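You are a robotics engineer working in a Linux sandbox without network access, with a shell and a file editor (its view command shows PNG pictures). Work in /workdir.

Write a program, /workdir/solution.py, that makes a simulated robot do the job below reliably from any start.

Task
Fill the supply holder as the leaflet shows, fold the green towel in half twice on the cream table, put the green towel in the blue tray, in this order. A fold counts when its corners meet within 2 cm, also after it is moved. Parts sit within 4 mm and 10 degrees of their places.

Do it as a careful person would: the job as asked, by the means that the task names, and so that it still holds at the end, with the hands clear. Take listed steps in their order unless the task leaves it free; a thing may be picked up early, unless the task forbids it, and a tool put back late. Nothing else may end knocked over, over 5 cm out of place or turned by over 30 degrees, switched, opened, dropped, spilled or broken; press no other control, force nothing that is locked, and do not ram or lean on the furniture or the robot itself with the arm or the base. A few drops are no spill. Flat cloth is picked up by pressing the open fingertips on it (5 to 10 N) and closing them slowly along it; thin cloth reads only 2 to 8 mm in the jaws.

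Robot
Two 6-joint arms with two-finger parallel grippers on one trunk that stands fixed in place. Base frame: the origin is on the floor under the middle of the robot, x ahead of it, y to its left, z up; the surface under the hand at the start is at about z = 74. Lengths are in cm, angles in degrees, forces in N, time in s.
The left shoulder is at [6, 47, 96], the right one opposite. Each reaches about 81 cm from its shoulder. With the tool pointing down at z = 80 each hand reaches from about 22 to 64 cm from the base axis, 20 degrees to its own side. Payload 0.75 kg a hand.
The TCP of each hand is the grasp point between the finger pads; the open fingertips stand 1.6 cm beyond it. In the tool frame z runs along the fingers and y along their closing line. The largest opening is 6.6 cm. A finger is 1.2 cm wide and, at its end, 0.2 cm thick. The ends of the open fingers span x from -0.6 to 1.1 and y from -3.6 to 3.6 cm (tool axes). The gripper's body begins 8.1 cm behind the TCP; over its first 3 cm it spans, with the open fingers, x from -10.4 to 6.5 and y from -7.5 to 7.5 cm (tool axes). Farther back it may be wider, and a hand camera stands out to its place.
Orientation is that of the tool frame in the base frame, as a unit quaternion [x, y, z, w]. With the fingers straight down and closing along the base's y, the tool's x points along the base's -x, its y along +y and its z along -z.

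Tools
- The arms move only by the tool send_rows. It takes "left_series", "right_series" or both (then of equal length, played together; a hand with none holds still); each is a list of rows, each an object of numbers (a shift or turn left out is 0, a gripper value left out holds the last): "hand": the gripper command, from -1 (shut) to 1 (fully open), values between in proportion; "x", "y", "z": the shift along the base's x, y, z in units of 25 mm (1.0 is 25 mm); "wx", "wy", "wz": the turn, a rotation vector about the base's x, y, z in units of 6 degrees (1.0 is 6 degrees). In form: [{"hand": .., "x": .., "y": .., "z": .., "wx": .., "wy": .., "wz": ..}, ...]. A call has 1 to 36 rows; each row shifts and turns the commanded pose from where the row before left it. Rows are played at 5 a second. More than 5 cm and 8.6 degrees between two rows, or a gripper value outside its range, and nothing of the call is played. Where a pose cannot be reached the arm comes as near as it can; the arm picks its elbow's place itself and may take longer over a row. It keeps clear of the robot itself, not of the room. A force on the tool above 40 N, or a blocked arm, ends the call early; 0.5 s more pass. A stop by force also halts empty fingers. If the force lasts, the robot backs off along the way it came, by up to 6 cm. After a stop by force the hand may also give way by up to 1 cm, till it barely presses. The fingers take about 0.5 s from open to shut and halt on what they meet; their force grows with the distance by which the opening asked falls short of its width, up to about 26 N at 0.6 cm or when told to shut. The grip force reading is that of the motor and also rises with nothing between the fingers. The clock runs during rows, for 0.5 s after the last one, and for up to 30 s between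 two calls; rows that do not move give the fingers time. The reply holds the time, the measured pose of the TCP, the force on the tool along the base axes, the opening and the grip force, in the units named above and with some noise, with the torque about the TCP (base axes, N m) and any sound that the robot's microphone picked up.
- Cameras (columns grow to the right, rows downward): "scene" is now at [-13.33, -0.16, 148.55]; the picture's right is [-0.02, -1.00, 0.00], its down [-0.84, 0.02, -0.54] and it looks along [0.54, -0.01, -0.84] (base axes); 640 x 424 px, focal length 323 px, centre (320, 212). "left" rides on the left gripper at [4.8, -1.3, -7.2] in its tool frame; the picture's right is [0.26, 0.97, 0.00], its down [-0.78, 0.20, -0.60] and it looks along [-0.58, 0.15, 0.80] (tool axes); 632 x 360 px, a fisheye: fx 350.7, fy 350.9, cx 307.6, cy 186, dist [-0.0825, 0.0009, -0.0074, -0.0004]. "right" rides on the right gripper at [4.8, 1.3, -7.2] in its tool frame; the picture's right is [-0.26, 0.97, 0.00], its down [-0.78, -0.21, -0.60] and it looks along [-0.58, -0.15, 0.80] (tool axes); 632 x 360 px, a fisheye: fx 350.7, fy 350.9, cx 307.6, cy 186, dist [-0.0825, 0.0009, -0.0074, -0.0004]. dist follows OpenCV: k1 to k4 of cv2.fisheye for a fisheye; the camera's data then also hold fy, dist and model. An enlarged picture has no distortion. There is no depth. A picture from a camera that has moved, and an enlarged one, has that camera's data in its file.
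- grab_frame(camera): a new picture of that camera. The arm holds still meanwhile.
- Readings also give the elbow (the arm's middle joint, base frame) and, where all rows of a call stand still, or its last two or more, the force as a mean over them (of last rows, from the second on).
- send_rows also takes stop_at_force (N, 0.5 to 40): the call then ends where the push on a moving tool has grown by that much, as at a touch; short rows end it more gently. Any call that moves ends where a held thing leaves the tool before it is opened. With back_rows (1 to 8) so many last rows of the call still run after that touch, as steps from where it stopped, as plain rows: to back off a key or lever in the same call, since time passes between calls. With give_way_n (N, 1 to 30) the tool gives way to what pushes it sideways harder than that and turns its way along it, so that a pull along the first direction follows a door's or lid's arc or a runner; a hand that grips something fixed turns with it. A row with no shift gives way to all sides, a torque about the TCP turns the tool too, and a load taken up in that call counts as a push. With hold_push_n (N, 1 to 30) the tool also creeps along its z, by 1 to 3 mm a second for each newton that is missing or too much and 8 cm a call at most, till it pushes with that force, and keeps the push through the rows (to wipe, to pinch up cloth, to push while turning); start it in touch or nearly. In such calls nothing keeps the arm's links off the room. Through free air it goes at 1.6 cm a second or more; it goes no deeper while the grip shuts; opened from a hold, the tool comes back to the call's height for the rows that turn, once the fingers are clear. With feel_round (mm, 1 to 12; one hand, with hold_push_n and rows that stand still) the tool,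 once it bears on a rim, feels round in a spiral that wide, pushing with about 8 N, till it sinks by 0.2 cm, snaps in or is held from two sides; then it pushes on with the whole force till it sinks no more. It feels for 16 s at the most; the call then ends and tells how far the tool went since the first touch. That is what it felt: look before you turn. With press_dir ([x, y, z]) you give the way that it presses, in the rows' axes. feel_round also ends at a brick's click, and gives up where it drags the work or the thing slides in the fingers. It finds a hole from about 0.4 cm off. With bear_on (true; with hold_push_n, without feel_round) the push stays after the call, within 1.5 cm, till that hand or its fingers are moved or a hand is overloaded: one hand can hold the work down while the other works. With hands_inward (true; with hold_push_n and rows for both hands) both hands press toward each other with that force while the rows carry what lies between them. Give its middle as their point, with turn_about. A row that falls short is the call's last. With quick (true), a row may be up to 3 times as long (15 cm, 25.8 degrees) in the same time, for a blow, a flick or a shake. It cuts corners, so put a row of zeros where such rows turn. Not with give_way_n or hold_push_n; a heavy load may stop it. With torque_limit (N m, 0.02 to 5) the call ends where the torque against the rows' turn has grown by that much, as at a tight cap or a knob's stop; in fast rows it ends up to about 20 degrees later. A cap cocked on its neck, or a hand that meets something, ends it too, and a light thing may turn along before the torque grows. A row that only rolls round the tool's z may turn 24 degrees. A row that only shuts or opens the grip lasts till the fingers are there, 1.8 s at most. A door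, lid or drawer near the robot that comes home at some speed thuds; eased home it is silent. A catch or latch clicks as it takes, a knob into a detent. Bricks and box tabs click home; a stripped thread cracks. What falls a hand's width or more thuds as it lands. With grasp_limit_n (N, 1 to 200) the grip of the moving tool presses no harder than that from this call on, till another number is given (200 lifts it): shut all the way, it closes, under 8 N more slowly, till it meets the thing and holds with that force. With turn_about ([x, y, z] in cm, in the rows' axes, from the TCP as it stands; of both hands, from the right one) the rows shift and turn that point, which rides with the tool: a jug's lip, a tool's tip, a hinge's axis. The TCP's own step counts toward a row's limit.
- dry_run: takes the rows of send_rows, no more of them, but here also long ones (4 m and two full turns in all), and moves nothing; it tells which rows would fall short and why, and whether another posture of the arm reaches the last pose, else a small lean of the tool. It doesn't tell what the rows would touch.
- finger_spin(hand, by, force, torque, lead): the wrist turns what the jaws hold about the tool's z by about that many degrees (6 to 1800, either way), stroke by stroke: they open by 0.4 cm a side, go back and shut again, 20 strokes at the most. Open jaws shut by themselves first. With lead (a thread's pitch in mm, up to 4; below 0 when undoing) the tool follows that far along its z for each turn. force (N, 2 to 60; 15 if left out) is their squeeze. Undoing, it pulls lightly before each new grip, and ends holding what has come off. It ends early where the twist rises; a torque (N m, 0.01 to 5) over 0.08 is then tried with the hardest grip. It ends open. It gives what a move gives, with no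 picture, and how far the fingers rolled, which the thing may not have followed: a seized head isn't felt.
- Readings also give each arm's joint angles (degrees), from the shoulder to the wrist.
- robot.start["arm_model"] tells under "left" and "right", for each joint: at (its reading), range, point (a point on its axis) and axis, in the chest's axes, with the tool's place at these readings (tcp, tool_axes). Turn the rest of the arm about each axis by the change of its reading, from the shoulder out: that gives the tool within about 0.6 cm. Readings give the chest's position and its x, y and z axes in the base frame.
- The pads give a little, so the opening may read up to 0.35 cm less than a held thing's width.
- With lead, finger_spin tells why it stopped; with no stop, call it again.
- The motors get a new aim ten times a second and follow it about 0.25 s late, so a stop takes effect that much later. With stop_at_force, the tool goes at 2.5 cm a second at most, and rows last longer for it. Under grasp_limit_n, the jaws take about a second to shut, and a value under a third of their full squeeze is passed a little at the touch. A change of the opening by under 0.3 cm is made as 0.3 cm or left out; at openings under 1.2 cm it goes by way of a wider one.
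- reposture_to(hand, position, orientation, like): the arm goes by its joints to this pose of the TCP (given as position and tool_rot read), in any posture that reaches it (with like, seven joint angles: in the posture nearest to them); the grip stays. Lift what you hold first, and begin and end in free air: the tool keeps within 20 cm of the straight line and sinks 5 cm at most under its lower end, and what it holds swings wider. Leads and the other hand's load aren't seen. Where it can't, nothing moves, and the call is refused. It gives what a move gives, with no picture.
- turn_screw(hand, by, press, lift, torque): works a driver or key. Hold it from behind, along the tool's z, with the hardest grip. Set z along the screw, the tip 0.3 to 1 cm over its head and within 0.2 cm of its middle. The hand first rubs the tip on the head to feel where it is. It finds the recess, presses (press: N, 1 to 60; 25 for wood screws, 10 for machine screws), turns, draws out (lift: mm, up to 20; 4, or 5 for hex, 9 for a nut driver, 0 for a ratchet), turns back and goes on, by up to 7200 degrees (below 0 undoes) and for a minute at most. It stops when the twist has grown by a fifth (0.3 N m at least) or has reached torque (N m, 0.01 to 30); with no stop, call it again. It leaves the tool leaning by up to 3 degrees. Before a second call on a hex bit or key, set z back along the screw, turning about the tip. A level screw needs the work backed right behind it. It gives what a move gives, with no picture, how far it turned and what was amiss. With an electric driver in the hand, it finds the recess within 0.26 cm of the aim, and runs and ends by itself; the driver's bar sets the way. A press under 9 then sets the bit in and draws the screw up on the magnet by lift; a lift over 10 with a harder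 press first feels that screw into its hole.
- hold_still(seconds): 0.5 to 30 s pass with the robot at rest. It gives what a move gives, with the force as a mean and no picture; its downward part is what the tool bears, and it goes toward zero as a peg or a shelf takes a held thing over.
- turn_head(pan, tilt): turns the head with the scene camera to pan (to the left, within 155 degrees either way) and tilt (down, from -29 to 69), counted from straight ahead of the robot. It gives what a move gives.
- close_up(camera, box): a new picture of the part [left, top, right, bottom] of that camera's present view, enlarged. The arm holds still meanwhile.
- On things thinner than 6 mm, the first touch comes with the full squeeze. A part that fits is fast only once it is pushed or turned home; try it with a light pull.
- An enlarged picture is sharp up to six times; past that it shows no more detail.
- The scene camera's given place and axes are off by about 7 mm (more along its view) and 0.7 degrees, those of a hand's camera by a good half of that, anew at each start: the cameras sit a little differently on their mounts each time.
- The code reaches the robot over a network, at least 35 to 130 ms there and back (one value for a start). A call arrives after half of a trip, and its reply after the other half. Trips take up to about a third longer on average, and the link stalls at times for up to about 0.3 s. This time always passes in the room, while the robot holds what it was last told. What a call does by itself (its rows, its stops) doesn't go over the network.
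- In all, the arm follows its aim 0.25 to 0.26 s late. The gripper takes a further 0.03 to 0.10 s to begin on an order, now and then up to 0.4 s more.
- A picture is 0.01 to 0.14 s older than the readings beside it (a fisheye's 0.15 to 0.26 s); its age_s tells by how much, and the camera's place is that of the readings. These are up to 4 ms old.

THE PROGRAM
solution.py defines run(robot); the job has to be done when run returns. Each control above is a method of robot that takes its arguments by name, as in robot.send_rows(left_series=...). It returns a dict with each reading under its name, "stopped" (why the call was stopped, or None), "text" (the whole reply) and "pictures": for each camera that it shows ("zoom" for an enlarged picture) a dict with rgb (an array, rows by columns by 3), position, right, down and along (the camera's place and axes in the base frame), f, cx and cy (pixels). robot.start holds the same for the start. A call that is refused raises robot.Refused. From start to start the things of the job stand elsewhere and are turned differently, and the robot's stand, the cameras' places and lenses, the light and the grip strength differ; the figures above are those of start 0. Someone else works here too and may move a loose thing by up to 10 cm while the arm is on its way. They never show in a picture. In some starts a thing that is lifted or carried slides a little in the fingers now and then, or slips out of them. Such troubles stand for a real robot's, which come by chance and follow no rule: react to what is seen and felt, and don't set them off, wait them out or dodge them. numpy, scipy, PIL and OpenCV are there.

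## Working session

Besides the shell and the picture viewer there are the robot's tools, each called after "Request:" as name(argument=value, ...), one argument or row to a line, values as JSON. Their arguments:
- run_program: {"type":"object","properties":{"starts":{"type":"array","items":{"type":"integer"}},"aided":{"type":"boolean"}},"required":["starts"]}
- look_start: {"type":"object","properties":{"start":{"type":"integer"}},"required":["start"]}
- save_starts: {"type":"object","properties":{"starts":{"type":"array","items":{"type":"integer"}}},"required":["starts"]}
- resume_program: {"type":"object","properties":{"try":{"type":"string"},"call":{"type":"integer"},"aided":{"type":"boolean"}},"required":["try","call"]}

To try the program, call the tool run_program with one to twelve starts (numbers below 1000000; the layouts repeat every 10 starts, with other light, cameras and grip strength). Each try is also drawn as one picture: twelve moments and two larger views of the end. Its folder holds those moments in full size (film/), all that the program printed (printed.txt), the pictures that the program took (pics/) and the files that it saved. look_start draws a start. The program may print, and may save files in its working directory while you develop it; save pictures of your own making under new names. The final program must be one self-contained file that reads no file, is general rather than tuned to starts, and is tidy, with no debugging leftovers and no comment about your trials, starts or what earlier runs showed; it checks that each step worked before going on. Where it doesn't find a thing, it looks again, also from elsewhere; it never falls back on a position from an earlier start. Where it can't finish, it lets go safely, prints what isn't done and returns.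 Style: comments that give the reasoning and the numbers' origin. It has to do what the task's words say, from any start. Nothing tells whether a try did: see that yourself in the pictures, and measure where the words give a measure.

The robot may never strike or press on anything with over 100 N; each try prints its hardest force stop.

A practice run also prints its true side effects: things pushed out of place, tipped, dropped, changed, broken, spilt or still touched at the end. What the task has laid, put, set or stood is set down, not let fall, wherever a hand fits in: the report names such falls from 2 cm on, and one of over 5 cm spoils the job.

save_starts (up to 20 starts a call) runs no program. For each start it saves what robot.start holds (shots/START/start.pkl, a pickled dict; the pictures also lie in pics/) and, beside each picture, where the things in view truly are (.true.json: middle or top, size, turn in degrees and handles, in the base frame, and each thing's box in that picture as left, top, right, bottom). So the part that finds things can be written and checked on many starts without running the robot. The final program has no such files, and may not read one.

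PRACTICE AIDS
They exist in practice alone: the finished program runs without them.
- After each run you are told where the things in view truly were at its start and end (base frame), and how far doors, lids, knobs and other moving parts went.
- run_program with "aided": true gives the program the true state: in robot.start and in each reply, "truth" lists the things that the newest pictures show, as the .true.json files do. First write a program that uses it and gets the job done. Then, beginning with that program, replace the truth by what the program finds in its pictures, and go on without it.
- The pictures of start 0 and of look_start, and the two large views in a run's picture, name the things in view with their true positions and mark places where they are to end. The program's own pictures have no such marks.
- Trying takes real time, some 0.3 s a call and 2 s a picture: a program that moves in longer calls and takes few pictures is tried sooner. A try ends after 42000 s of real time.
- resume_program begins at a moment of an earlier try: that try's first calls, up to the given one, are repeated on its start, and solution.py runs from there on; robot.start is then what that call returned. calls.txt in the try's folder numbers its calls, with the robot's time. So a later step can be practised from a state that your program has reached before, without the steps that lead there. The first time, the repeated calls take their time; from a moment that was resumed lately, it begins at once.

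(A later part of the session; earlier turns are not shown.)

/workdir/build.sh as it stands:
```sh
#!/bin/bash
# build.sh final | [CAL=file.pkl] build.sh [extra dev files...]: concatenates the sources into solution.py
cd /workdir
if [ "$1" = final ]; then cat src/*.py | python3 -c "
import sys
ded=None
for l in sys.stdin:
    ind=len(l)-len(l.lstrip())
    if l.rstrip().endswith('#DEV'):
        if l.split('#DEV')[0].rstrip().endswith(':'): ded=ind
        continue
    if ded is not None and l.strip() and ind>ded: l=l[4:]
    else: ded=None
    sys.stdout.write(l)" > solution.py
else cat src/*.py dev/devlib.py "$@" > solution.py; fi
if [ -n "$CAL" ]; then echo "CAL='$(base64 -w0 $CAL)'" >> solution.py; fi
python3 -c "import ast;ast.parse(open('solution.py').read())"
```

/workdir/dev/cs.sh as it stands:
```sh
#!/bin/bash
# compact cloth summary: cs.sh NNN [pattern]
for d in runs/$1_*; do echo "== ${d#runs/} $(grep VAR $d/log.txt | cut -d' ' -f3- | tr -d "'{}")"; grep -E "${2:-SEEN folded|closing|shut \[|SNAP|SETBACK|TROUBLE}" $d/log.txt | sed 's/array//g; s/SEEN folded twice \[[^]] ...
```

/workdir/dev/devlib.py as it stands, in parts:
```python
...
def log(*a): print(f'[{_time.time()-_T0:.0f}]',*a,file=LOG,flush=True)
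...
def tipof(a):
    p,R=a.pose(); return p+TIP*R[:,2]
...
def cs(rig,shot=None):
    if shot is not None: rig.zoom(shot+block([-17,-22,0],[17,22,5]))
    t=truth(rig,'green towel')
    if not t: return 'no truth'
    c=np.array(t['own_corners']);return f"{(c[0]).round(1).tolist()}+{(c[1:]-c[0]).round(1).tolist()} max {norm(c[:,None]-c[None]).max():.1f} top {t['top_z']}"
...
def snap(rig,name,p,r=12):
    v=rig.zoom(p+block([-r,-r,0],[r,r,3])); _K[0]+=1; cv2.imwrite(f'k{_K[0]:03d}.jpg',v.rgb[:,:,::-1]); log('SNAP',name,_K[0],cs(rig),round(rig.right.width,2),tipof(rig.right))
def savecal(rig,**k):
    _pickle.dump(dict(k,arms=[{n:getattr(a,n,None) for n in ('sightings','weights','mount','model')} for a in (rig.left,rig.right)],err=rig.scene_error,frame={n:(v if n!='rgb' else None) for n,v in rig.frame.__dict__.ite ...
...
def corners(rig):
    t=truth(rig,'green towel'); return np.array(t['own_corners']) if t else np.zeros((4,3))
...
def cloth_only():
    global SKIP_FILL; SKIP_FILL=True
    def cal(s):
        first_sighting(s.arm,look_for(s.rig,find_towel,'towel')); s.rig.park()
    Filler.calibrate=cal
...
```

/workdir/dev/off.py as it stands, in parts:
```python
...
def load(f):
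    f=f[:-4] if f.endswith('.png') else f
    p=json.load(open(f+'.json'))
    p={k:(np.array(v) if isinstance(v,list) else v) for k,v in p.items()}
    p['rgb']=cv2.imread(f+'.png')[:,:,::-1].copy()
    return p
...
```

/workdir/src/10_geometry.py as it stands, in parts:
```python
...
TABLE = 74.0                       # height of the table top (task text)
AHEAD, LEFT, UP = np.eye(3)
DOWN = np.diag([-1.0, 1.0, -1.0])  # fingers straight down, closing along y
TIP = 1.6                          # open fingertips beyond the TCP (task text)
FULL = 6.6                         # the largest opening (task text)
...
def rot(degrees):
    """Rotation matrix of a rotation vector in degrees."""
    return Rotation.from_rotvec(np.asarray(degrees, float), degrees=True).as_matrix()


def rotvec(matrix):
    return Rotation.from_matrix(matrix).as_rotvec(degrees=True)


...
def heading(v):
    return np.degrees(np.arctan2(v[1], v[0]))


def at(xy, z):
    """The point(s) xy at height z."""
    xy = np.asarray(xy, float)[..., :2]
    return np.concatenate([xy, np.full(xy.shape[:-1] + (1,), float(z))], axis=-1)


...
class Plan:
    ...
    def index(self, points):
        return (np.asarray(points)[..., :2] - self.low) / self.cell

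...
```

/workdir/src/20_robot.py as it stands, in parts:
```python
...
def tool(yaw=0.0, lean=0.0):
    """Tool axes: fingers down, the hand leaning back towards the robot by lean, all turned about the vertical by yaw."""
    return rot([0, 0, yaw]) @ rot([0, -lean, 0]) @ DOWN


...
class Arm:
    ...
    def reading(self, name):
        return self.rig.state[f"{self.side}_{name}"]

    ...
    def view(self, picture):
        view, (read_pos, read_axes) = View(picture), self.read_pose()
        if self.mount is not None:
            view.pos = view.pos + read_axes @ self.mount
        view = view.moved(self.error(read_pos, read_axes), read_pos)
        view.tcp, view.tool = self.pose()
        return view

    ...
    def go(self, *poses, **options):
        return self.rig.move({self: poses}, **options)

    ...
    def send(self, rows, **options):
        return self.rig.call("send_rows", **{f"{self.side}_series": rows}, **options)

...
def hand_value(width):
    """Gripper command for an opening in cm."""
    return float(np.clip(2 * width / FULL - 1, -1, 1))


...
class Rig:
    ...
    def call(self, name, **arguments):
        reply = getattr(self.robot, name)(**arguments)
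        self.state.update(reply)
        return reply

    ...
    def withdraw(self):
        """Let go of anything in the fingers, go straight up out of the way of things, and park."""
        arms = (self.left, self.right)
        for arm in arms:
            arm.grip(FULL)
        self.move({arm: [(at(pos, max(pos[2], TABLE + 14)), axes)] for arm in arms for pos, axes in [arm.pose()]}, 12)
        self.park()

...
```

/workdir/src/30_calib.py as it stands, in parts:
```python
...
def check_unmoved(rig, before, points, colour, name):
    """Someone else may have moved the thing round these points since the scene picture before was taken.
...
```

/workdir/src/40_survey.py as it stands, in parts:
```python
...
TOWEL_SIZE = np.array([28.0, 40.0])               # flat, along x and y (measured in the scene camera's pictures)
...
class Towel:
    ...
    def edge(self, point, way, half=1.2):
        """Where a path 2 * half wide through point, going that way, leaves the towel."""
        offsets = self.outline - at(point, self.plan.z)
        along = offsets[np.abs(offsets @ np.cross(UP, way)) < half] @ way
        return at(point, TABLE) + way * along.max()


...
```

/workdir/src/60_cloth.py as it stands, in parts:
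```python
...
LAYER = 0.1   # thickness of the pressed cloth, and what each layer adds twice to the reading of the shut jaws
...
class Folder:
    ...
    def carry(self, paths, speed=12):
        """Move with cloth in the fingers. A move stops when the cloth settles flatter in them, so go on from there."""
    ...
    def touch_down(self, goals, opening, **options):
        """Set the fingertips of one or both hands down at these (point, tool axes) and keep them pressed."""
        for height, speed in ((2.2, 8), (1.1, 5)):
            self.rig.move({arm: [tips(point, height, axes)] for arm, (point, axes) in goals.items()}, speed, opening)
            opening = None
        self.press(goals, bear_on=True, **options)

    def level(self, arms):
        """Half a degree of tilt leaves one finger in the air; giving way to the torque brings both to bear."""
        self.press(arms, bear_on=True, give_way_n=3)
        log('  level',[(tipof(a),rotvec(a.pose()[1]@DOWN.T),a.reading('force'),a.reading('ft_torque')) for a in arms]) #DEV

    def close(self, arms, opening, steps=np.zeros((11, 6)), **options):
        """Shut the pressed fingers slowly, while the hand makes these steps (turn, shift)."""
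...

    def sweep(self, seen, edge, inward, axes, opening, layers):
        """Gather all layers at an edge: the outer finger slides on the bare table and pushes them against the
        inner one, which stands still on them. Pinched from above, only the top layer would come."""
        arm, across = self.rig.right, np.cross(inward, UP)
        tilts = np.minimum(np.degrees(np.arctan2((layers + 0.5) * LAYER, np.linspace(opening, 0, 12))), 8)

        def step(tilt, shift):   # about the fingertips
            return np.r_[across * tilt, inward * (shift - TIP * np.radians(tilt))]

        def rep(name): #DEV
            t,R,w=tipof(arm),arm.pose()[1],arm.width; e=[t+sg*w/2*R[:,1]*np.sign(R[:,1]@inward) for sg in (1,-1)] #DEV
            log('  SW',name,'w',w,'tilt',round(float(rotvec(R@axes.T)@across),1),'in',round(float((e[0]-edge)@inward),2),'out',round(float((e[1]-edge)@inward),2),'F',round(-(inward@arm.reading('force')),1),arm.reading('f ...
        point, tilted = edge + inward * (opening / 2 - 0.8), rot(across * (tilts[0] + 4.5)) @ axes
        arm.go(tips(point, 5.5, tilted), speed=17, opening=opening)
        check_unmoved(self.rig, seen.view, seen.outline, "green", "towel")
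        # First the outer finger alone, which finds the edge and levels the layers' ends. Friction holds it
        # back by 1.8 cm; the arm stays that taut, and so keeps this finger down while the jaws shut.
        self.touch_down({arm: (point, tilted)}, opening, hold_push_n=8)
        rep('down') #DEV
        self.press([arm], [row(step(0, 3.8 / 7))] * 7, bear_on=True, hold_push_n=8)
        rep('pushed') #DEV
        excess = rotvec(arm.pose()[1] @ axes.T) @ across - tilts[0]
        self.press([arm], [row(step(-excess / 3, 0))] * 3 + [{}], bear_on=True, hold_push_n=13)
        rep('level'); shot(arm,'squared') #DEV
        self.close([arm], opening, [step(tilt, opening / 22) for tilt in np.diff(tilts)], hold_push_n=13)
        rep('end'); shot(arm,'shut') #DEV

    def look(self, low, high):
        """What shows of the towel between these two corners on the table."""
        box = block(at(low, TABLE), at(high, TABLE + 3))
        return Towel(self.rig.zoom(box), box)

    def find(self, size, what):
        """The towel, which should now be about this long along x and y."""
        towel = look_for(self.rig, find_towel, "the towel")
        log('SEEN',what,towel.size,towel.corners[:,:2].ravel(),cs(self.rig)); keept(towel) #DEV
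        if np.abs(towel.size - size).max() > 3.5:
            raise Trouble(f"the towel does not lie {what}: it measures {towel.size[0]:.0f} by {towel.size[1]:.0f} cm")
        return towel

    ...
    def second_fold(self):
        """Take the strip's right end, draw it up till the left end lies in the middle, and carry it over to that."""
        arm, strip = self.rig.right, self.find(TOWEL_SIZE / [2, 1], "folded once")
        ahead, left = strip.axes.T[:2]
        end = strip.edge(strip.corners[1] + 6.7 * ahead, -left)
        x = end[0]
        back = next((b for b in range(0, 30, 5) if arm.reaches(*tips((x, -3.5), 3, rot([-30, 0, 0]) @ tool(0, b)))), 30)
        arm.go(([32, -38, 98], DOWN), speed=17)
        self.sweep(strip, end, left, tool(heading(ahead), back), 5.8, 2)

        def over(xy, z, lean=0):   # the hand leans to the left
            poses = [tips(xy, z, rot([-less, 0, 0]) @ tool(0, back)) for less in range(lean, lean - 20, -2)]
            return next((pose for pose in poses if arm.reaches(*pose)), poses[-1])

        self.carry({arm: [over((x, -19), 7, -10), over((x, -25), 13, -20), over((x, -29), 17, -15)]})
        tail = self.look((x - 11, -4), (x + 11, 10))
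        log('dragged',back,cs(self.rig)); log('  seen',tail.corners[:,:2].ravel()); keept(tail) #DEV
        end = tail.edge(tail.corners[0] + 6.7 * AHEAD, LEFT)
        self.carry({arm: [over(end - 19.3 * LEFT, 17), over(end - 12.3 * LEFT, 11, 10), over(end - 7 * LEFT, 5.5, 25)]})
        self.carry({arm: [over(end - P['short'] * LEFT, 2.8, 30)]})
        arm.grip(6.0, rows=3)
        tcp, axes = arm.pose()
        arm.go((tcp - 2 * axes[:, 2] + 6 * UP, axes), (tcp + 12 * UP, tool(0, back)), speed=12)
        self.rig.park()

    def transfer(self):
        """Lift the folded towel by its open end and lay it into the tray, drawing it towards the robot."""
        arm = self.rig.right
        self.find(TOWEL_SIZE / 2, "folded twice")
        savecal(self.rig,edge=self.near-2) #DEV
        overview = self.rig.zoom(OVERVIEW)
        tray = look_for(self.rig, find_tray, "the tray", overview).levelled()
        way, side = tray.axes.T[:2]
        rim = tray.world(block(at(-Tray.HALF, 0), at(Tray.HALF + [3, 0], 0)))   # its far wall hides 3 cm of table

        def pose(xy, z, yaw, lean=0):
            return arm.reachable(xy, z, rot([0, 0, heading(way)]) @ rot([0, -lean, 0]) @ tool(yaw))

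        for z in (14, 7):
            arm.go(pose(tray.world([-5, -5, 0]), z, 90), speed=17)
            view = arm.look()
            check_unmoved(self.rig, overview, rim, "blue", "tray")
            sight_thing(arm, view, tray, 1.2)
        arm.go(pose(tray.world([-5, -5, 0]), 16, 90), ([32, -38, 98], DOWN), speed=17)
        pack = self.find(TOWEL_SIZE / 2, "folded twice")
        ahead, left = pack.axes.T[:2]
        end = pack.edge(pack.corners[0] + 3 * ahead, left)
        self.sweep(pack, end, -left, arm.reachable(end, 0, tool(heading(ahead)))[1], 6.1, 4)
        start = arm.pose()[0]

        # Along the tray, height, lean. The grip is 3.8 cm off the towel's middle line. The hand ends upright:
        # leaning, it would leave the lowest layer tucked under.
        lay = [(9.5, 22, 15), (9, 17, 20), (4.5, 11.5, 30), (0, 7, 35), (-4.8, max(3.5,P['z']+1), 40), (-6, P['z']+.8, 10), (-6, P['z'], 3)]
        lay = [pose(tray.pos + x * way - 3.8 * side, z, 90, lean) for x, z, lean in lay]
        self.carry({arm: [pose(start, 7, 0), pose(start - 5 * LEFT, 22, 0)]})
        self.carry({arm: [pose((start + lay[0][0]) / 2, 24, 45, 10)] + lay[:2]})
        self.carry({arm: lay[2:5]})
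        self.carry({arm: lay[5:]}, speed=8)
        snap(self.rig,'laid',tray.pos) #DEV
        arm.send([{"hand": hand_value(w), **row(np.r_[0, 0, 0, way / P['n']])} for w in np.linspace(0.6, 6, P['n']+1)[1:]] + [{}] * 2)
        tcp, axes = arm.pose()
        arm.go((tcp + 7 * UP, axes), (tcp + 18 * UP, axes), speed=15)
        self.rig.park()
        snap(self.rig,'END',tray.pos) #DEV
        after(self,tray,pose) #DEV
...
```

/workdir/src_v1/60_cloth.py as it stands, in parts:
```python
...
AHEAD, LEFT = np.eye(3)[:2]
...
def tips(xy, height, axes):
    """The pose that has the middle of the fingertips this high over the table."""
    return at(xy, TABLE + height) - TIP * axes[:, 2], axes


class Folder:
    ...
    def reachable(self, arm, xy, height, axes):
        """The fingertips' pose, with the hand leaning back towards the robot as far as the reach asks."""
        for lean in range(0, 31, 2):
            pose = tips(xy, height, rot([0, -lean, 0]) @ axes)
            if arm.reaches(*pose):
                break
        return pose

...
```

```bash
cd /workdir && python3 - <<'E'
s=open('src/60_cloth.py').read()
a=s.index('    def sweep('); b=s.index('    def look(')
s=s[:a]+'''    def sweep(self, seen, edge, inward, axes, pin, layers, wind):
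        """Gather all layers at an edge: the outer finger slides on the bare table and pushes them against the
        inner one, which stands still on them, pin cm from the edge. Pinched from above, only the top layer would come."""
        arm, across, opening = self.rig.right, np.cross(inward, UP), min(pin + 0.7, FULL)
        tilts = np.minimum(np.degrees(np.arctan2((layers + layers // 4) * LAYER, np.linspace(opening, 0, 12))), 8)
        def rep(name): #DEV
            t,R,w=tipof(arm),arm.pose()[1],arm.width; e=[t+sg*w/2*R[:,1]*np.sign(R[:,1]@inward) for sg in (1,-1)] #DEV
            log('  SW',name,'w',w,'tilt',round(float(rotvec(R@axes.T)@across),1),'in',round(float((e[0]-edge)@inward),2),'out',round(float((e[1]-edge)@inward),2),'F',round(-(inward@arm.reading('force')),1),arm.reading('force')[2],'T',round(-(across@arm.reading('ft_torque')),2)) #DEV
        point, tilted = edge + inward * (pin - opening / 2), rot(across * tilts[0]) @ axes
        arm.go(tips(point, 5.5, tilted), speed=17, opening=opening)
        check_unmoved(self.rig, seen.view, seen.outline, "green", "towel")
        self.touch_down({arm: (point, tilted)}, opening)
        self.level([arm])
        rep('level'); record(arm,'level',edge=edge,inward=inward) #DEV
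        # The soft arm has to be wound up against the outer finger's friction, and tilted to keep that finger down.
        early = wind * (np.arange(11) < 3) / 3
        self.close([arm], opening, [np.r_[across * tilt, inward * (shift - TIP * np.radians(tilt))]
                                    for tilt, shift in zip(np.diff(tilts) + 2 * early, opening / 22 + early)])
        rep('end'); record(arm,'shut') #DEV

'''+s[b:]
s=s.replace("tool(heading(ahead), back), 5.8, 2)","tool(heading(ahead), back), P['pin2'], 2, P['wind2'])")
s=s.replace("pack.edge(pack.corners[0] + 3 * ahead, left)","pack.edge(pack.corners[0] + P['d'] * ahead, left)")
s=s.replace("tool(heading(ahead)))[1], 6.1, 4)","tool(heading(ahead)))[1], P['pin'], 4, P['wind'])")
s=s.replace("x * way - 3.8 * side","x * way + (P['d'] - 6.8) * side")
s=s.replace("""        self.carry({arm: [pose(start, 7, 0), pose(start - 5 * LEFT, 22, 0)]})
""","""        self.carry({arm: [pose(start, 7, 0), pose(start - 5 * LEFT, 22, 0)]})
        record(arm,'hung') #DEV
""")
s=s.replace("""        savecal(self.rig,edge=self.near-2) #DEV
""","""        savecal(self.rig,edge=self.near-2); before(self) #DEV
""")
open('src/60_cloth.py','w').write(s)
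open('dev/devlib.py','a').write('''
REC=[]
def record(arm,name,**k):
    v=arm.view(arm.rig.call("grab_frame",camera=arm.side)["pictures"][arm.side])
    REC.append(dict(k,name=name,P=dict(P),width=arm.width,corners=corners(arm.rig),view={n:x for n,x in v.__dict__.items() if n!='maps'}))
    _pickle.dump(REC,open('rec.pkl','wb')); log('REC',name,len(REC)-1,arm.width,cs(arm.rig))
def before(self): pass
''')
E
cat > dev/exp39.py <<'E'
_run=run
def pick_variant():
    P.update(d=RNG.choice([2.5,4.5,7.0]),pin=RNG.choice([5.3,5.7,6.1]),wind=RNG.choice([0,1.5,1.5])); log('CYC',{k:float(P[k]) for k in('d','pin','wind')})
def before(self):
    arm=self.rig.right
    for i in range(3):
        pick_variant()
        try:
            pack=self.find(TOWEL_SIZE/2,'folded twice'); ahead,left=pack.axes.T[:2]
            end=pack.edge(pack.corners[0]+P['d']*ahead,left)
            arm.go(([32,-38,98],DOWN),speed=17)
            self.sweep(pack,end,-left,arm.reachable(end,0,tool(heading(ahead)))[1],P['pin'],4,P['wind'])
            st_=arm.pose()[0]; x=self.near+P['d']; y=-4.0
            def p(dy,z): return arm.reachable((x,y+dy),z,tool(0))
            self.carry({arm:[arm.reachable(st_,7,tool(0)),p(-14,19)]}); record(arm,'hung')
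            self.carry({arm:[p(-14,16.5),p(-10.5,11.5),p(-6,7),p(-1.2,3.5)]}); self.carry({arm:[p(0,2.5)]},speed=8)
            arm.send([{"hand":hand_value(3.3)},{"hand":hand_value(6)},{},{}])
            tcp,axes=arm.pose(); arm.go((tcp+7*UP,axes),speed=15); record(arm,'released')
            arm.go(([32,-38,98],DOWN),speed=17)
            snap(self.rig,'CYCEND',at((x+4,y-5),TABLE),14)
        except Setback as e:
            log('SETBACK',e); self.rig.withdraw()
    pick_variant()
def run(robot):
    global P,RNG; cloth_only()
    RNG=np.random.default_rng(int(abs(robot.start['left_position'][0]*1e4+robot.start['pictures']['scene']['rgb'].sum()))+39)
    P=dict(short=3.2,z=2.5,n=2,pin2=5.5,wind2=RNG.choice([0,0.7])); log('VAR',P)
    _run(robot)
E
./build.sh dev/exp39.py && python3 dev/mock.py
```

```text
All done.
mock ok, calls 139
```

Request:
run_program(
  starts=[230,231,235,237],
  aided=true,
)

```text
start 230: the program ran to its end; ended at 240 s after 185 calls; force stops 0; side effects: none; picture: runs/068_start230/film.png
truly, at the start (base frame, cm): green wire spool middle [43.4, 43.2, 75.5], turned -92.0 degrees; red wire spool middle [40.3, 54.5, 75.5], turned -176.0 degrees; black wire spool middle [36.3, 27.5, 75.5], turned -26.0 degrees; glue bottle middle [49.8, 50.3, 77.9], turned -51.0 degrees; blue fuse jar middle [36.3, 34.7, 76.1], turned -118.0 degrees; yellow grease pot middle [34.6, 42.6, 75.6], turned 12.0 degrees; green towel middle [42.1, 2.2, 74.1], its own corners [[26.1, 21.8, 74.1], [29.5, -18.2, 74.1], [57.2, -16.9, 74.1], [53.8, 23.1, 74.1]], 100% lying open; cream table top [60.0, 1.5, 74.0], turned -90.0 degrees; towel tray top [45.0, -33.0, 74.4], turned -90.0 degrees; blue tray middle [45.0, -33.0, 75.7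], turned -90.0 degrees; leaflet middle [75.4, 29.7, 87.3], turned -102.0 degrees
truly, at the end (base frame, cm): green wire spool middle [43.4, 43.2, 75.5], turned -92.0 degrees; red wire spool middle [40.3, 54.5, 75.5], turned -176.0 degrees; black wire spool middle [36.3, 27.5, 75.5], turned -26.0 degrees; glue bottle middle [49.8, 50.3, 77.9], turned -51.0 degrees; blue fuse jar middle [36.3, 34.7, 76.1], turned -118.0 degrees; yellow grease pot middle [34.6, 42.6, 75.6], turned 12.0 degrees; green towel middle [44.0, -33.1, 75.2], its own corners [[36.2, -40.6, 74.7], [35.5, -38.5, 74.5], [35.0, -38.3, 75.3], [38.2, -40.9, 74.5]], 25% lying open; cream table top [60.0, 1.5, 74.0], turned -90.0 degrees; towel tray top [45.0, -33.0, 74.4], turned -90.0 degrees; blue tray middle [45.0, -33.0, 75.7], turned -90.0 degrees
All done.

start 231: the program ran to its end; ended at 231 s after 185 calls; force stops 0; side effects: none; picture: runs/068_start231/film.png
truly, at the start (base frame, cm): green wire spool middle [42.2, 47.9, 75.5], turned -106.0 degrees; red wire spool middle [43.5, 39.5, 75.5], turned 169.0 degrees; black wire spool middle [41.1, 29.8, 75.5], turned 156.0 degrees; glue bottle middle [32.7, 34.9, 77.9], turned -107.0 degrees; blue fuse jar middle [29.2, 43.0, 76.1], turned 176.0 degrees; yellow grease pot middle [32.2, 53.2, 75.6], turned 138.0 degrees; green towel middle [50.4, 0.6, 74.1], its own corners [[35.0, 20.6, 74.1], [37.2, -19.4, 74.1], [64.9, -19.0, 74.1], [62.7, 21.1, 74.1]], 100% lying open; cream table top [60.0, 1.5, 74.0], turned -90.0 degrees; towel tray top [45.0, -33.0, 74.4], turned -90.0 degrees
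truly, at the end (base frame, cm): green wire spool middle [42.2, 47.9, 75.5], turned -106.0 degrees; red wire spool middle [43.5, 39.5, 75.5], turned 169.0 degrees; black wire spool middle [41.1, 29.8, 75.5], turned 156.0 degrees; glue bottle middle [32.7, 34.9, 77.9], turned -107.0 degrees; blue fuse jar middle [29.2, 43.0, 76.1], turned 176.0 degrees; yellow grease pot middle [32.2, 53.2, 75.6], turned 138.0 degrees; green towel middle [43.9, -32.7, 75.3], its own corners [[44.2, -42.6, 74.5], [33.8, -34.9, 74.5], [33.3, -34.2, 74.5], [34.7, -39.7, 74.5]], 27% lying open; cream table top [60.0, 1.5, 74.0], turned -90.0 degrees; towel tray top [45.0, -33.0, 74.4], turned -90.0 degrees; blue tray middle [45.0, -33.0, 75.7], turned -90.0 degrees
All done.

start 235: the program ran to its end; ended at 250 s after 186 calls; force stops 0; side effects: none; picture: runs/068_start235/film.png
truly, at the start (base frame, cm): green wire spool middle [48.8, 53.8, 75.5], turned -96.0 degrees; red wire spool middle [43.6, 30.4, 75.5], turned 112.0 degrees; black wire spool middle [36.6, 29.2, 75.5], turned -179.0 degrees; glue bottle middle [39.0, 47.2, 77.9], turned -130.0 degrees; blue fuse jar middle [27.7, 30.0, 76.1], turned -71.0 degrees; yellow grease pot middle [38.2, 39.0, 75.6], turned 31.0 degrees; green towel middle [50.7, 0.0, 74.1], its own corners [[35.8, 20.4, 74.1], [37.0, -19.7, 74.1], [64.7, -19.9, 74.1], [63.5, 20.2, 74.1]], 100% lying open; cream table top [60.0, 1.5, 74.0], turned -90.0 degrees; towel tray top [45.0, -33.0, 74.4], turned -90.0 degrees; blue tray middle [45.0, -33.0, 75.7], turned -90.0 degrees; leaflet middle [80.8, 35.4, 87.3], turned -95.0 degrees
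truly, at the end (base frame, cm): green wire spool middle [48.8, 53.8, 75.5], turned -96.0 degrees; red wire spool middle [43.6, 30.4, 75.5], turned 112.0 degrees; black wire spool middle [36.6, 29.2, 75.5], turned -179.0 degrees; glue bottle middle [39.0, 47.2, 77.9], turned -130.0 degrees; blue fuse jar middle [27.7, 30.0, 76.1], turned -71.0 degrees; yellow grease pot middle [38.2, 39.0, 75.6], turned 31.0 degrees; green towel middle [44.6, -33.5, 75.6], its own corners [[35.5, -38.6, 74.5], [33.4, -39.3, 74.5], [33.6, -39.3, 74.7], [50.5, -39.4, 74.5]], 25% lying open; cream table top [60.0, 1.5, 74.0], turned -90.0 degrees; towel tray top [45.0, -33.0, 74.4], turned -90.0 degrees; blue tray middle [45.0, -33.0, 75.7], turned -90.0 degrees
All done.

start 237: the program ran to its end; ended at 243 s after 190 calls; force stops 0; side effects: none; picture: runs/068_start237/film.png
truly, at the start (base frame, cm): green wire spool middle [46.6, 47.5, 75.5], turned 171.0 degrees; red wire spool middle [42.5, 29.1, 75.5], turned -100.0 degrees; black wire spool middle [51.5, 30.7, 75.5], turned -166.0 degrees; glue bottle middle [49.1, 37.0, 77.9], turned -175.0 degrees; blue fuse jar middle [42.7, 37.4, 76.1], turned 32.0 degrees; yellow grease pot middle [62.8, 51.9, 75.6], turned 32.0 degrees; green towel middle [52.9, -1.1, 74.1], its own corners [[37.2, 18.7, 74.1], [40.0, -21.3, 74.1], [67.7, -20.4, 74.1], [64.9, 19.6, 74.1]], 100% lying open; cream table top [70.0, 1.5, 74.0], turned -90.0 degrees; towel tray top [55.0, -33.0, 74.4], turned -90.0 degrees; blue tray middle [55.0, -33.0, 75.7], turned -90.0 degrees
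truly, at the end (base frame, cm): green wire spool middle [46.6, 47.5, 75.5], turned 171.0 degrees; red wire spool middle [42.5, 29.1, 75.5], turned -100.0 degrees; black wire spool middle [51.5, 30.7, 75.5], turned -166.0 degrees; glue bottle middle [49.1, 37.0, 77.9], turned -175.0 degrees; blue fuse jar middle [42.7, 37.4, 76.1], turned 32.0 degrees; yellow grease pot middle [62.8, 51.9, 75.6], turned 32.0 degrees; green towel middle [56.3, -34.1, 75.7], its own corners [[46.0, -38.5, 74.5], [45.3, -39.6, 74.5], [45.3, -38.9, 74.8], [64.3, -34.4, 74.7]], 26% lying open; cream table top [70.0, 1.5, 74.0], turned -90.0 degrees; towel tray top [55.0, -33.0, 74.4], turned -90.0 degrees
All done.
```

```bash
cd /workdir && dev/cs.sh 068 "SEEN folded|SW|CYC |REC (shut|hung|rel)|closing|SNAP END|SETBACK|TROUBLE" 150
```

```text
== 068_start230 short: 3.2, z: 2.5, n: 2, pin2: 5.5, wind2: np.float64(0.0)
S1 [33.1,22.5,74.1]+[[-0.5,-40.1,0.1],[0.1,-41.5,0.0],[0.1,-1.5,0.0]] max 41.5 top 75.7
SW level w 6.21 tilt 1.8 in 5.57 out -0.64 F 1.5 10.0 T -0.15
SW end w 0.68 tilt 8.0 in 5.63 out 4.95 F 7.5 16.7 T -0.01
REC shut 1 0.68 [32.9,22.0,74.1]+[[1.9,-36.6,3.9],[3.5,-39.8,0.9],[0.1,-1.4,0.0]] max 40.0 top 78.0
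S2 [30.5,1.3,74.2]+[[0.9,0.0,0.2],[0.9,-0.6,0.6],[0.3,-1.3,-0.1]] max 1.5 top 76.1
CYC {'d': 4.5,'pin': 5.3,'wind': 1.5}
S2 [30.5,1.3,74.2]+[[0.9,0.0,0.2],[0.9,-0.6,0.6],[0.3,-1.3,-0.1]] max 1.5 top 76.1
SW level w 5.89 tilt 4.2 in 5.15 out -0.72 F -2.6 16.0 T 0.27
SW end w 0.41 tilt 7.9 in 5.18 out 4.77 F 8.4 16.8 T -0.03
REC shut 3 0.41 [31.0,-2.6,75.2]+[[1.0,0.3,-0.6],[-0.5,-2.2,3.0],[0.4,-1.4,0.2]] max 4.6 top 78.5
REC hung 4 0.38 [33.6,-17.2,91.9]+[[0.8,0.1,-0.4],[-0.4,-2.8,3.2],[0.3,-1.4,0.3]] max 4.8 top 95.1
REC released 5 5.97 [32.1,1.2,74.1]+[[1.5,-0.3,0.1],[0.5,-0.6,2.9],[-1.3,-2.1,0.2]] max 3.6 top 77.7
CYC {'d': 4.5,'pin': 6.1,'wind': 1.5}
S2 [32.1,1.2,74.1]+[[1.5,-0.3,0.1],[0.5,-0.6,2.9],[-1.3,-2.1,0.2]] max 3.6 top 77.7
SW level w 6.43 tilt 3.9 in 6.04 out -0.37 F -4.1 16.8 T 0.35
SW end w 0.73 tilt 7.6 in 5.75 out 5.03 F 8.9 16.7 T -0.02
REC shut 7 0.73 [31.8,-2.2,76.5]+[[1.3,-0.7,-0.1],[1.3,-2.1,3.7],[0.5,0.0,-1.0]] max 5.2 top 80.2
REC hung 8 0.43 [32.6,-16.7,93.6]+[[1.6,-0.4,0.0],[1.3,-1.8,3.6],[1.3,0.8,-0.6]] max 4.9 top 97.2
REC released 9 6.05 [32.0,2.9,74.1]+[[1.2,-0.5,0.5],[1.1,-0.3,1.5],[-1.0,-1.6,0.2]] max 2.8 top 76.9
CYC {'d': 4.5,'pin': 5.3,'wind': 1.5}
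S2 [32.0,2.9,74.1]+[[1.2,-0.5,0.5],[1.1,-0.3,1.5],[-1.0,-1.6,0.2]] max 2.8 top 76.9
SW level w 5.89 tilt 3.8 in 5.12 out -0.75 F -2.5 16.5 T 0.16
SW end w 0.65 tilt 7.2 in 5.27 out 4.62 F 9.2 16.7 T -0.03
REC shut 11 0.65 [33.0,0.6,75.2]+[[0.1,-1.0,0.7],[1.1,-2.7,4.1],[-0.6,0.5,-1.1]] max 6.3 top 79.3
REC hung 12 0.35 [33.1,-16.2,91.4]+[[0.6,-0.8,1.5],[1.9,-2.6,4.8],[-0.8,-0.1,-0.1]] max 6.1 top 96.2
REC released 13 5.97 [31.5,0.5,74.1]+[[1.8,-0.2,0.0],[1.8,0.5,1.6],[-0.4,-2.1,0.0]] max 3.8 top 76.5
CYC {'d': 4.5,'pin': 5.3,'wind': 0.0}
S2 [31.5,0.5,74.1]+[[1.8,-0.2,0.0],[1.8,0.5,1.6],[-0.4,-2.1,0.0]] max 3.8 top 76.5
SW level w 5.83 tilt 4.3 in 5.11 out -0.7 F -9.1 15.4 T 0.33
SW end w 0.65 tilt 4.9 in 3.88 out 3.23 F 8.9 15.2 T -0.02
REC shut 15 0.65 [31.8,-0.3,75.3]+[[1.5,-0.7,-0.4],[1.2,-0.9,1.7],[-0.2,0.4,-1.2]] max 3.5 top 77.7
REC hung 16 0.38 [31.7,-6.7,94.0]+[[2.2,0.1,0.7],[2.0,-0.1,1.9],[1.4,1.7,-0.7]] max 3.2 top 97.2
SNAP END 15 [36.2,-40.6,74.7]+[[-0.7,2.1,-0.2],[-1.2,2.3,0.6],[2.0,-0.3,-0.2]] max 4.2 top 76.7 5.97 [ 25.28 -49.84 107.15]
== 068_start231 short: 3.2, z: 2.5, n: 2, pin2: 5.5, wind2: np.float64(0.7)
S1 [35.0,23.5,74.1]+[[-2.1,-39.7,0.1],[-1.4,-42.5,0.0],[-1.4,-2.4,0.0]] max 42.5 top 75.8
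SW level w 6.24 tilt 1.0 in 5.66 out -0.58 F 6.5 15.4 T -0.15
SW end w 0.6 tilt 8.6 in 6.36 out 5.76 F 6.0 16.2 T 0.12
REC shut 1 0.6 [34.9,22.9,74.1]+[[-0.3,-38.3,2.3],[2.2,-40.4,0.0],[-1.4,-2.4,0.0]] max 40.5 top 77.3
S2 [32.7,0.7,74.1]+[[0.2,-0.2,0.2],[0.6,-0.1,1.1],[-0.6,-1.7,0.0]] max 2.3 top 78.0
CYC {'d': 7.0,'pin': 5.3,'wind': 1.5}
S2 [32.7,0.7,74.1]+[[0.2,-0.2,0.2],[0.6,-0.1,1.1],[-0.6,-1.7,0.0]] max 2.3 top 78.0
SW level w 5.87 tilt 4.6 in 5.22 out -0.63 F -2.6 16.1 T 0.28
SW end w 0.4 tilt 8.0 in 4.92 out 4.52 F 8.6 17.5 T -0.09
REC shut 3 0.4 [34.7,-0.3,75.9]+[[-0.7,-0.5,0.2],[-0.5,-1.3,2.7],[-1.4,-1.3,-0.4]] max 3.2 top 79.0
REC hung 4 0.37 [33.9,-16.5,91.2]+[[0.6,0.2,1.4],[-0.1,-3.7,5.2],[-0.8,-1.1,0.8]] max 6.4 top 96.4
REC released 5 5.97 [31.6,0.1,74.1]+[[1.6,-0.1,0.1],[1.4,-0.3,1.3],[-0.8,-2.3,0.0]] max 3.3 top 78.1
CYC {'d': 4.5,'pin': 5.7,'wind': 1.5}
S2 [31.6,0.1,74.1]+[[1.6,-0.1,0.1],[1.4,-0.3,1.3],[-0.8,-2.3,0.0]] max 3.3 top 78.1
SW level w 6.25 tilt 4.0 in 5.63 out -0.61 F -3.7 16.7 T 0.26
SW end w 0.83 tilt 7.8 in 5.63 out 4.81 F 3.7 17.3 T -0.03
REC shut 7 0.83 [31.7,-3.2,75.4]+[[1.8,-0.7,-0.1],[1.0,-1.0,2.3],[0.1,-1.1,0.8]] max 2.7 top 78.9
REC hung 8 0.33 [32.0,-18.7,91.7]+[[2.5,0.2,0.3],[2.2,0.6,3.1],[2.5,2.4,-0.4]] max 3.9 top 95.5
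REC released 9 6.03 [31.4,1.2,74.1]+[[1.5,-0.1,0.5],[1.9,0.0,0.7],[-1.3,-3.9,0.5]] max 5.0 top 77.3
CYC {'d': 4.5,'pin': 5.3,'wind': 1.5}
S2 [31.4,1.2,74.1]+[[1.5,-0.1,0.5],[1.9,0.0,0.8],[-1.3,-3.9,0.5]] max 5.1 top 77.3
SW level w 5.91 tilt 3.7 in 4.91 out -0.99 F -7.3 16.6 T 0.31
SW end w 0.83 tilt 7.4 in 4.86 out 4.04 F 8.3 16.6 T -0.1
REC shut 11 0.83 [32.4,-0.8,75.8]+[[1.1,-1.0,0.1],[0.7,-1.3,0.9],[-2.0,-2.2,-0.2]] max 3.3 top 78.2
REC hung 12 0.82 [27.9,-13.9,74.1]+[[7.4,-5.0,16.5],[6.3,-4.7,19.5],[1.5,10.0,0.0]] max 24.9 top 95.3
REC released 13 6.02 [27.7,-12.2,74.1]+[[5.9,11.1,0.0],[5.8,11.5,0.0],[1.8,8.5,0.0]] max 12.9 top 78.5
CYC {'d': 7.0,'pin': 5.7,'wind': 1.5}
S2 [27.7,-12.2,74.1]+[[5.9,11.1,0.0],[5.8,11.5,0.0],[1.8,8.5,0.0]] max 12.9 top 78.5
SW level w 6.3 tilt 4.2 in 5.63 out -0.65 F -5.3 15.8 T 0.14
SW end w 0.47 tilt 8.2 in 5.19 out 4.73 F 8.8 16.2 T -0.03
REC shut 15 0.47 [27.7,-11.7,74.1]+[[6.6,6.3,0.7],[6.5,6.5,1.2],[3.9,8.1,2.8]] max 9.4 top 78.9
REC hung 16 0.46 [28.6,-7.6,87.4]+[[6.6,-3.2,6.9],[6.5,-3.1,7.5],[7.0,0.1,7.9]] max 10.6 top 97.8
SNAP END 15 [44.2,-42.6,74.5]+[[-10.4,7.7,0.0],[-10.9,8.4,0.0],[-9.5,2.9,0.0]] max 13.8 top 79.0 6.0 [ 25.44 -50.05 106.96]
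== 068_start235 short: 3.2, z: 2.5, n: 2, pin2: 5.5, wind2: np.float64(0.0)
S1 [33.4,22.5,74.1]+[[-0.2,-40.1,0.1],[0.3,-41.5,0.0],[0.2,-1.5,0.0]] max 41.5 top 75.8
SW level w 6.22 tilt 1.6 in 5.69 out -0.53 F 6.9 20.2 T 0.48
SW end w 0.7 tilt 8.2 in 6.0 out 5.31 F 6.4 17.7 T -0.05
REC shut 1 0.7 [32.9,21.9,74.2]+[[3.3,-37.6,3.1],[4.8,-39.6,-0.1],[0.3,-1.3,-0.1]] max 39.9 top 77.3
S2 [31.3,0.6,74.2]+[[-0.6,-0.5,0.1],[-0.2,-0.8,1.3],[0.4,-1.3,-0.1]] max 1.6 top 76.1
CYC {'d': 7.0,'pin': 5.7,'wind': 0.0}
S2 [31.3,0.6,74.2]+[[-0.6,-0.5,0.1],[-0.2,-0.8,1.3],[0.4,-1.3,-0.1]] max 1.6 top 76.1
SW level w 6.26 tilt 4.1 in 5.47 out -0.77 F -2.6 15.7 T 0.28
SW end w 0.7 tilt 5.1 in 4.27 out 3.57 F 8.3 16.0 T -0.06
REC shut 3 0.7 [35.2,0.1,76.2]+[[-3.0,-1.7,-0.4],[-2.8,-5.9,3.4],[-1.3,-0.4,-2.1]] max 7.9 top 79.6
REC hung 4 0.34 [36.6,-16.2,92.5]+[[-2.2,-1.1,0.3],[-2.8,-4.4,4.1],[0.2,0.0,-1.5]] max 7.7 top 96.6
REC released 5 6.03 [34.0,-0.7,74.1]+[[-0.6,0.6,0.2],[-0.9,0.4,0.2],[0.3,-2.2,0.0]] max 2.9 top 76.8
CYC {'d': 2.5,'pin': 6.1,'wind': 0.0}
S2 [34.0,-0.7,74.1]+[[-0.6,0.6,0.2],[-0.9,0.4,0.2],[0.3,-2.2,0.0]] max 2.9 top 76.8
SW level w 6.53 tilt 3.8 in 6.08 out -0.43 F -2.1 17.3 T -0.15
SW end w 0.45 tilt 5.2 in 4.93 out 4.48 F 5.2 16.6 T 0.05
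REC shut 7 0.45 [34.1,-4.6,74.3]+[[-0.3,0.9,1.1],[-0.5,0.5,1.9],[1.2,1.4,-0.2]] max 2.8 top 77.8
REC hung 8 0.42 [32.9,-19.3,91.5]+[[-0.3,0.9,1.2],[-0.4,0.5,1.9],[-2.1,3.9,-17.4]] max 19.7 top 94.7
REC released 9 6.0 [32.9,-1.0,74.1]+[[-0.8,-1.0,0.3],[-0.7,-0.5,2.0],[-2.3,-14.4,0.0]] max 14.6 top 76.8
CYC {'d': 4.5,'pin': 5.7,'wind': 1.5}
S2 [32.9,-1.0,74.1]+[[-0.8,-1.0,0.3],[-0.7,-0.5,2.0],[-2.3,-14.4,0.0]] max 14.6 top 76.8
SW level w 6.27 tilt 3.5 in 5.58 out -0.68 F -3.4 17.3 T 0.17
SW end w 0.83 tilt 7.5 in 5.47 out 4.65 F 7.7 17.9 T -0.01
REC shut 11 0.83 [33.5,-5.5,75.2]+[[-0.6,0.7,-0.5],[-0.4,0.7,0.0],[-2.8,-10.1,-1.1]] max 11.1 top 77.4
REC hung 12 0.82 [33.7,-19.3,92.3]+[[0.1,1.1,-0.3],[0.3,1.2,0.3],[-3.8,2.0,-18.1]] max 18.9 top 94.2
REC released 13 6.02 [33.4,-0.7,74.1]+[[-0.7,1.4,0.0],[-0.8,1.2,0.4],[-3.5,-13.7,0.0]] max 15.4 top 77.0
CYC {'d': 7.0,'pin': 6.1,'wind': 1.5}
S2 [33.4,-0.7,74.1]+[[-0.7,1.4,0.0],[-0.8,1.2,0.4],[-3.5,-13.7,0.0]] max 15.4 top 77.0
SW level w 6.43 tilt 4.1 in 6.02 out -0.39 F -3.6 16.6 T 0.19
SW end w 0.59 tilt 7.6 in 5.78 out 5.19 F 9.4 16.7 T -0.1
REC shut 15 0.59 [33.0,-2.8,75.7]+[[0.2,1.7,-0.9],[0.1,1.7,-0.2],[-2.8,-11.0,-1.6]] max 13.1 top 77.8
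REC hung 16 0.38 [32.7,-8.5,95.9]+[[0.6,1.7,0.2],[0.2,1.8,1.1],[1.5,1.8,-17.2]] max 18.3 top 99.3
SNAP END 15 [35.5,-38.6,74.5]+[[-2.1,-0.7,0.0],[-1.9,-0.7,0.2],[15.0,-0.8,0.0]] max 17.1 top 78.9 6.05 [ 25.22 -49.97 107.19]
== 068_start237 short: 3.2, z: 2.5, n: 2, pin2: 5.5, wind2: np.float64(0.7)
closing stopped in row 10 (left hand): the held thing left the tool; [0.48,0.48]
S1 [38.5,22.5,74.1]+[[-0.1,-40.0,0.1],[0.4,-41.6,0.0],[0.2,-1.7,0.0]] max 41.6 top 75.9
SW level w 6.26 tilt 1.7 in 5.72 out -0.54 F 6.4 18.8 T 0.06
SW end w 0.71 tilt 9.7 in 6.55 out 5.85 F 5.5 18.1 T -0.01
REC shut 1 0.71 [38.0,22.0,74.1]+[[3.1,-36.4,3.0],[5.5,-39.4,0.0],[0.4,-1.6,0.0]] max 39.8 top 77.1
S2 [36.0,0.3,74.2]+[[-0.4,0.0,0.3],[-0.2,-0.6,0.7],[0.5,-1.3,-0.1]] max 1.6 top 76.0
CYC {'d': 7.0,'pin': 5.7,'wind': 1.5}
S2 [36.0,0.3,74.2]+[[-0.4,0.0,0.3],[-0.2,-0.6,0.7],[0.5,-1.3,-0.1]] max 1.6 top 76.0
SW level w 6.26 tilt 3.5 in 5.39 out -0.85 F -2.8 16.0 T 0.32
SW end w 1.09 tilt 7.4 in 5.33 out 4.25 F 5.0 18.1 T -0.09
REC shut 3 1.09 [37.2,-0.7,75.5]+[[-0.9,-0.7,2.0],[-1.1,-1.7,3.0],[0.6,-1.1,-1.4]] max 4.8 top 78.5
REC hung 4 1.09 [38.6,-15.9,94.2]+[[-0.4,0.3,1.2],[-0.6,-1.9,3.1],[6.4,-5.0,-17.7]] max 22.2 top 97.3
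REC released 5 5.98 [38.0,-2.7,74.1]+[[-0.2,1.9,0.1],[-0.5,1.7,0.2],[6.2,-14.6,0.1]] max 17.7 top 77.6
CYC {'d': 2.5,'pin': 5.7,'wind': 1.5}
S2 [38.0,-2.7,74.1]+[[-0.2,1.9,0.1],[-0.5,1.7,0.2],[6.2,-14.6,0.1]] max 17.7 top 77.6
SW level w 6.26 tilt 3.8 in 5.4 out -0.85 F -3.6 17.2 T 0.24
SW end w 1.05 tilt 7.7 in 5.52 out 4.48 F 8.4 17.6 T -0.04
REC shut 7 1.05 [38.4,-4.0,74.1]+[[0.3,-0.2,0.0],[-0.4,-0.3,0.9],[5.6,-12.9,0.1]] max 14.1 top 77.7
REC hung 8 0.41 [36.9,-18.0,92.1]+[[1.0,0.2,0.8],[0.9,0.1,1.7],[3.9,-0.2,-17.0]] max 18.9 top 95.5
REC released 9 5.98 [37.4,-1.7,74.1]+[[-0.1,0.7,0.0],[0.1,0.7,0.2],[3.5,-15.5,0.1]] max 16.6 top 77.7
CYC {'d': 7.0,'pin': 6.1,'wind': 1.5}
S2 [37.4,-1.7,74.1]+[[-0.1,0.7,0.0],[0.1,0.7,0.2],[3.5,-15.5,0.1]] max 16.6 top 77.7
SW level w 6.46 tilt 4.1 in 6.13 out -0.32 F -2.6 17.9 T 0.26
SW end w 0.88 tilt 8.0 in 5.86 out 4.99 F 6.9 18.4 T -0.06
REC shut 11 0.88 [37.3,-3.1,75.9]+[[0.6,0.7,-0.3],[1.0,0.4,0.1],[4.0,-13.7,-1.7]] max 14.9 top 77.5
REC hung 12 0.54 [38.2,-15.8,94.4]+[[0.4,0.4,0.4],[0.3,-0.1,0.7],[6.9,-4.2,-16.3]] max 18.7 top 95.6
REC released 13 6.02 [36.9,-2.4,74.1]+[[-0.3,0.8,0.0],[-0.1,0.7,0.2],[9.2,-15.3,0.1]] max 18.7 top 78.0
CYC {'d': 2.5,'pin': 5.7,'wind': 1.5}
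S2 [36.9,-2.4,74.1]+[[-0.3,0.8,0.0],[-0.1,0.7,0.2],[9.2,-15.3,0.1]] max 18.7 top 78.0
SW level w 6.32 tilt 3.4 in 5.62 out -0.69 F -2.0 16.3 T 0.37
SW end w 0.48 tilt 8.0 in 5.4 out 4.92 F 5.8 16.7 T -0.01
REC shut 15 0.48 [38.7,-6.8,74.2]+[[-1.0,0.0,0.5],[-0.7,0.3,0.7],[7.2,-10.3,0.0]] max 13.2 top 78.7
REC hung 16 0.44 [38.9,-11.1,95.8]+[[-0.9,0.2,0.6],[-0.4,0.3,0.8],[4.4,-0.7,-17.4]] max 18.8 top 98.2
SNAP END 15 [46.0,-38.5,74.5]+[[-0.7,-1.1,0.0],[-0.7,-0.4,0.3],[18.3,4.1,0.2]] max 19.7 top 79.5 5.95 [ 25.41 -50.14 107.72]
```

```bash
cd /workdir && cat > dev/recm.py <<'E'
import pickle,sys,cv2,numpy as np,glob
# recm.py out "run glob" i,j,k  -> montage of recorded hand views, one run per row
out,pat,idx=sys.argv[1],sys.argv[2],[int(i) for i in sys.argv[3].split(',')]
sc=float(sys.argv[4]) if len(sys.argv)>4 else .75
rows=[]
for d in sorted(glob.glob(pat)):
    R=pickle.load(open(d+'/rec.pkl','rb')); ims=[]
    for i in idx:
        im=np.zeros((360,532,3),np.uint8)
        if i<len(R):
            r=R[i]; im=r['view']['rgb'][:,50:582,::-1].copy(); cv2.putText(im,f"{d[-3:]} {r['name']} {r['width']:.2f}",(120,20),0,.7,(255,0,255),2)
        ims.append(cv2.resize(im,None,fx=sc,fy=sc,interpolation=cv2.INTER_AREA))
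    rows.append(np.hstack(ims))
cv2.imwrite(out,np.vstack(rows))
E
python3 dev/recm.py /tmp/m.png "runs/068_*" 2,3,4,5
```

```text
(no output)
```

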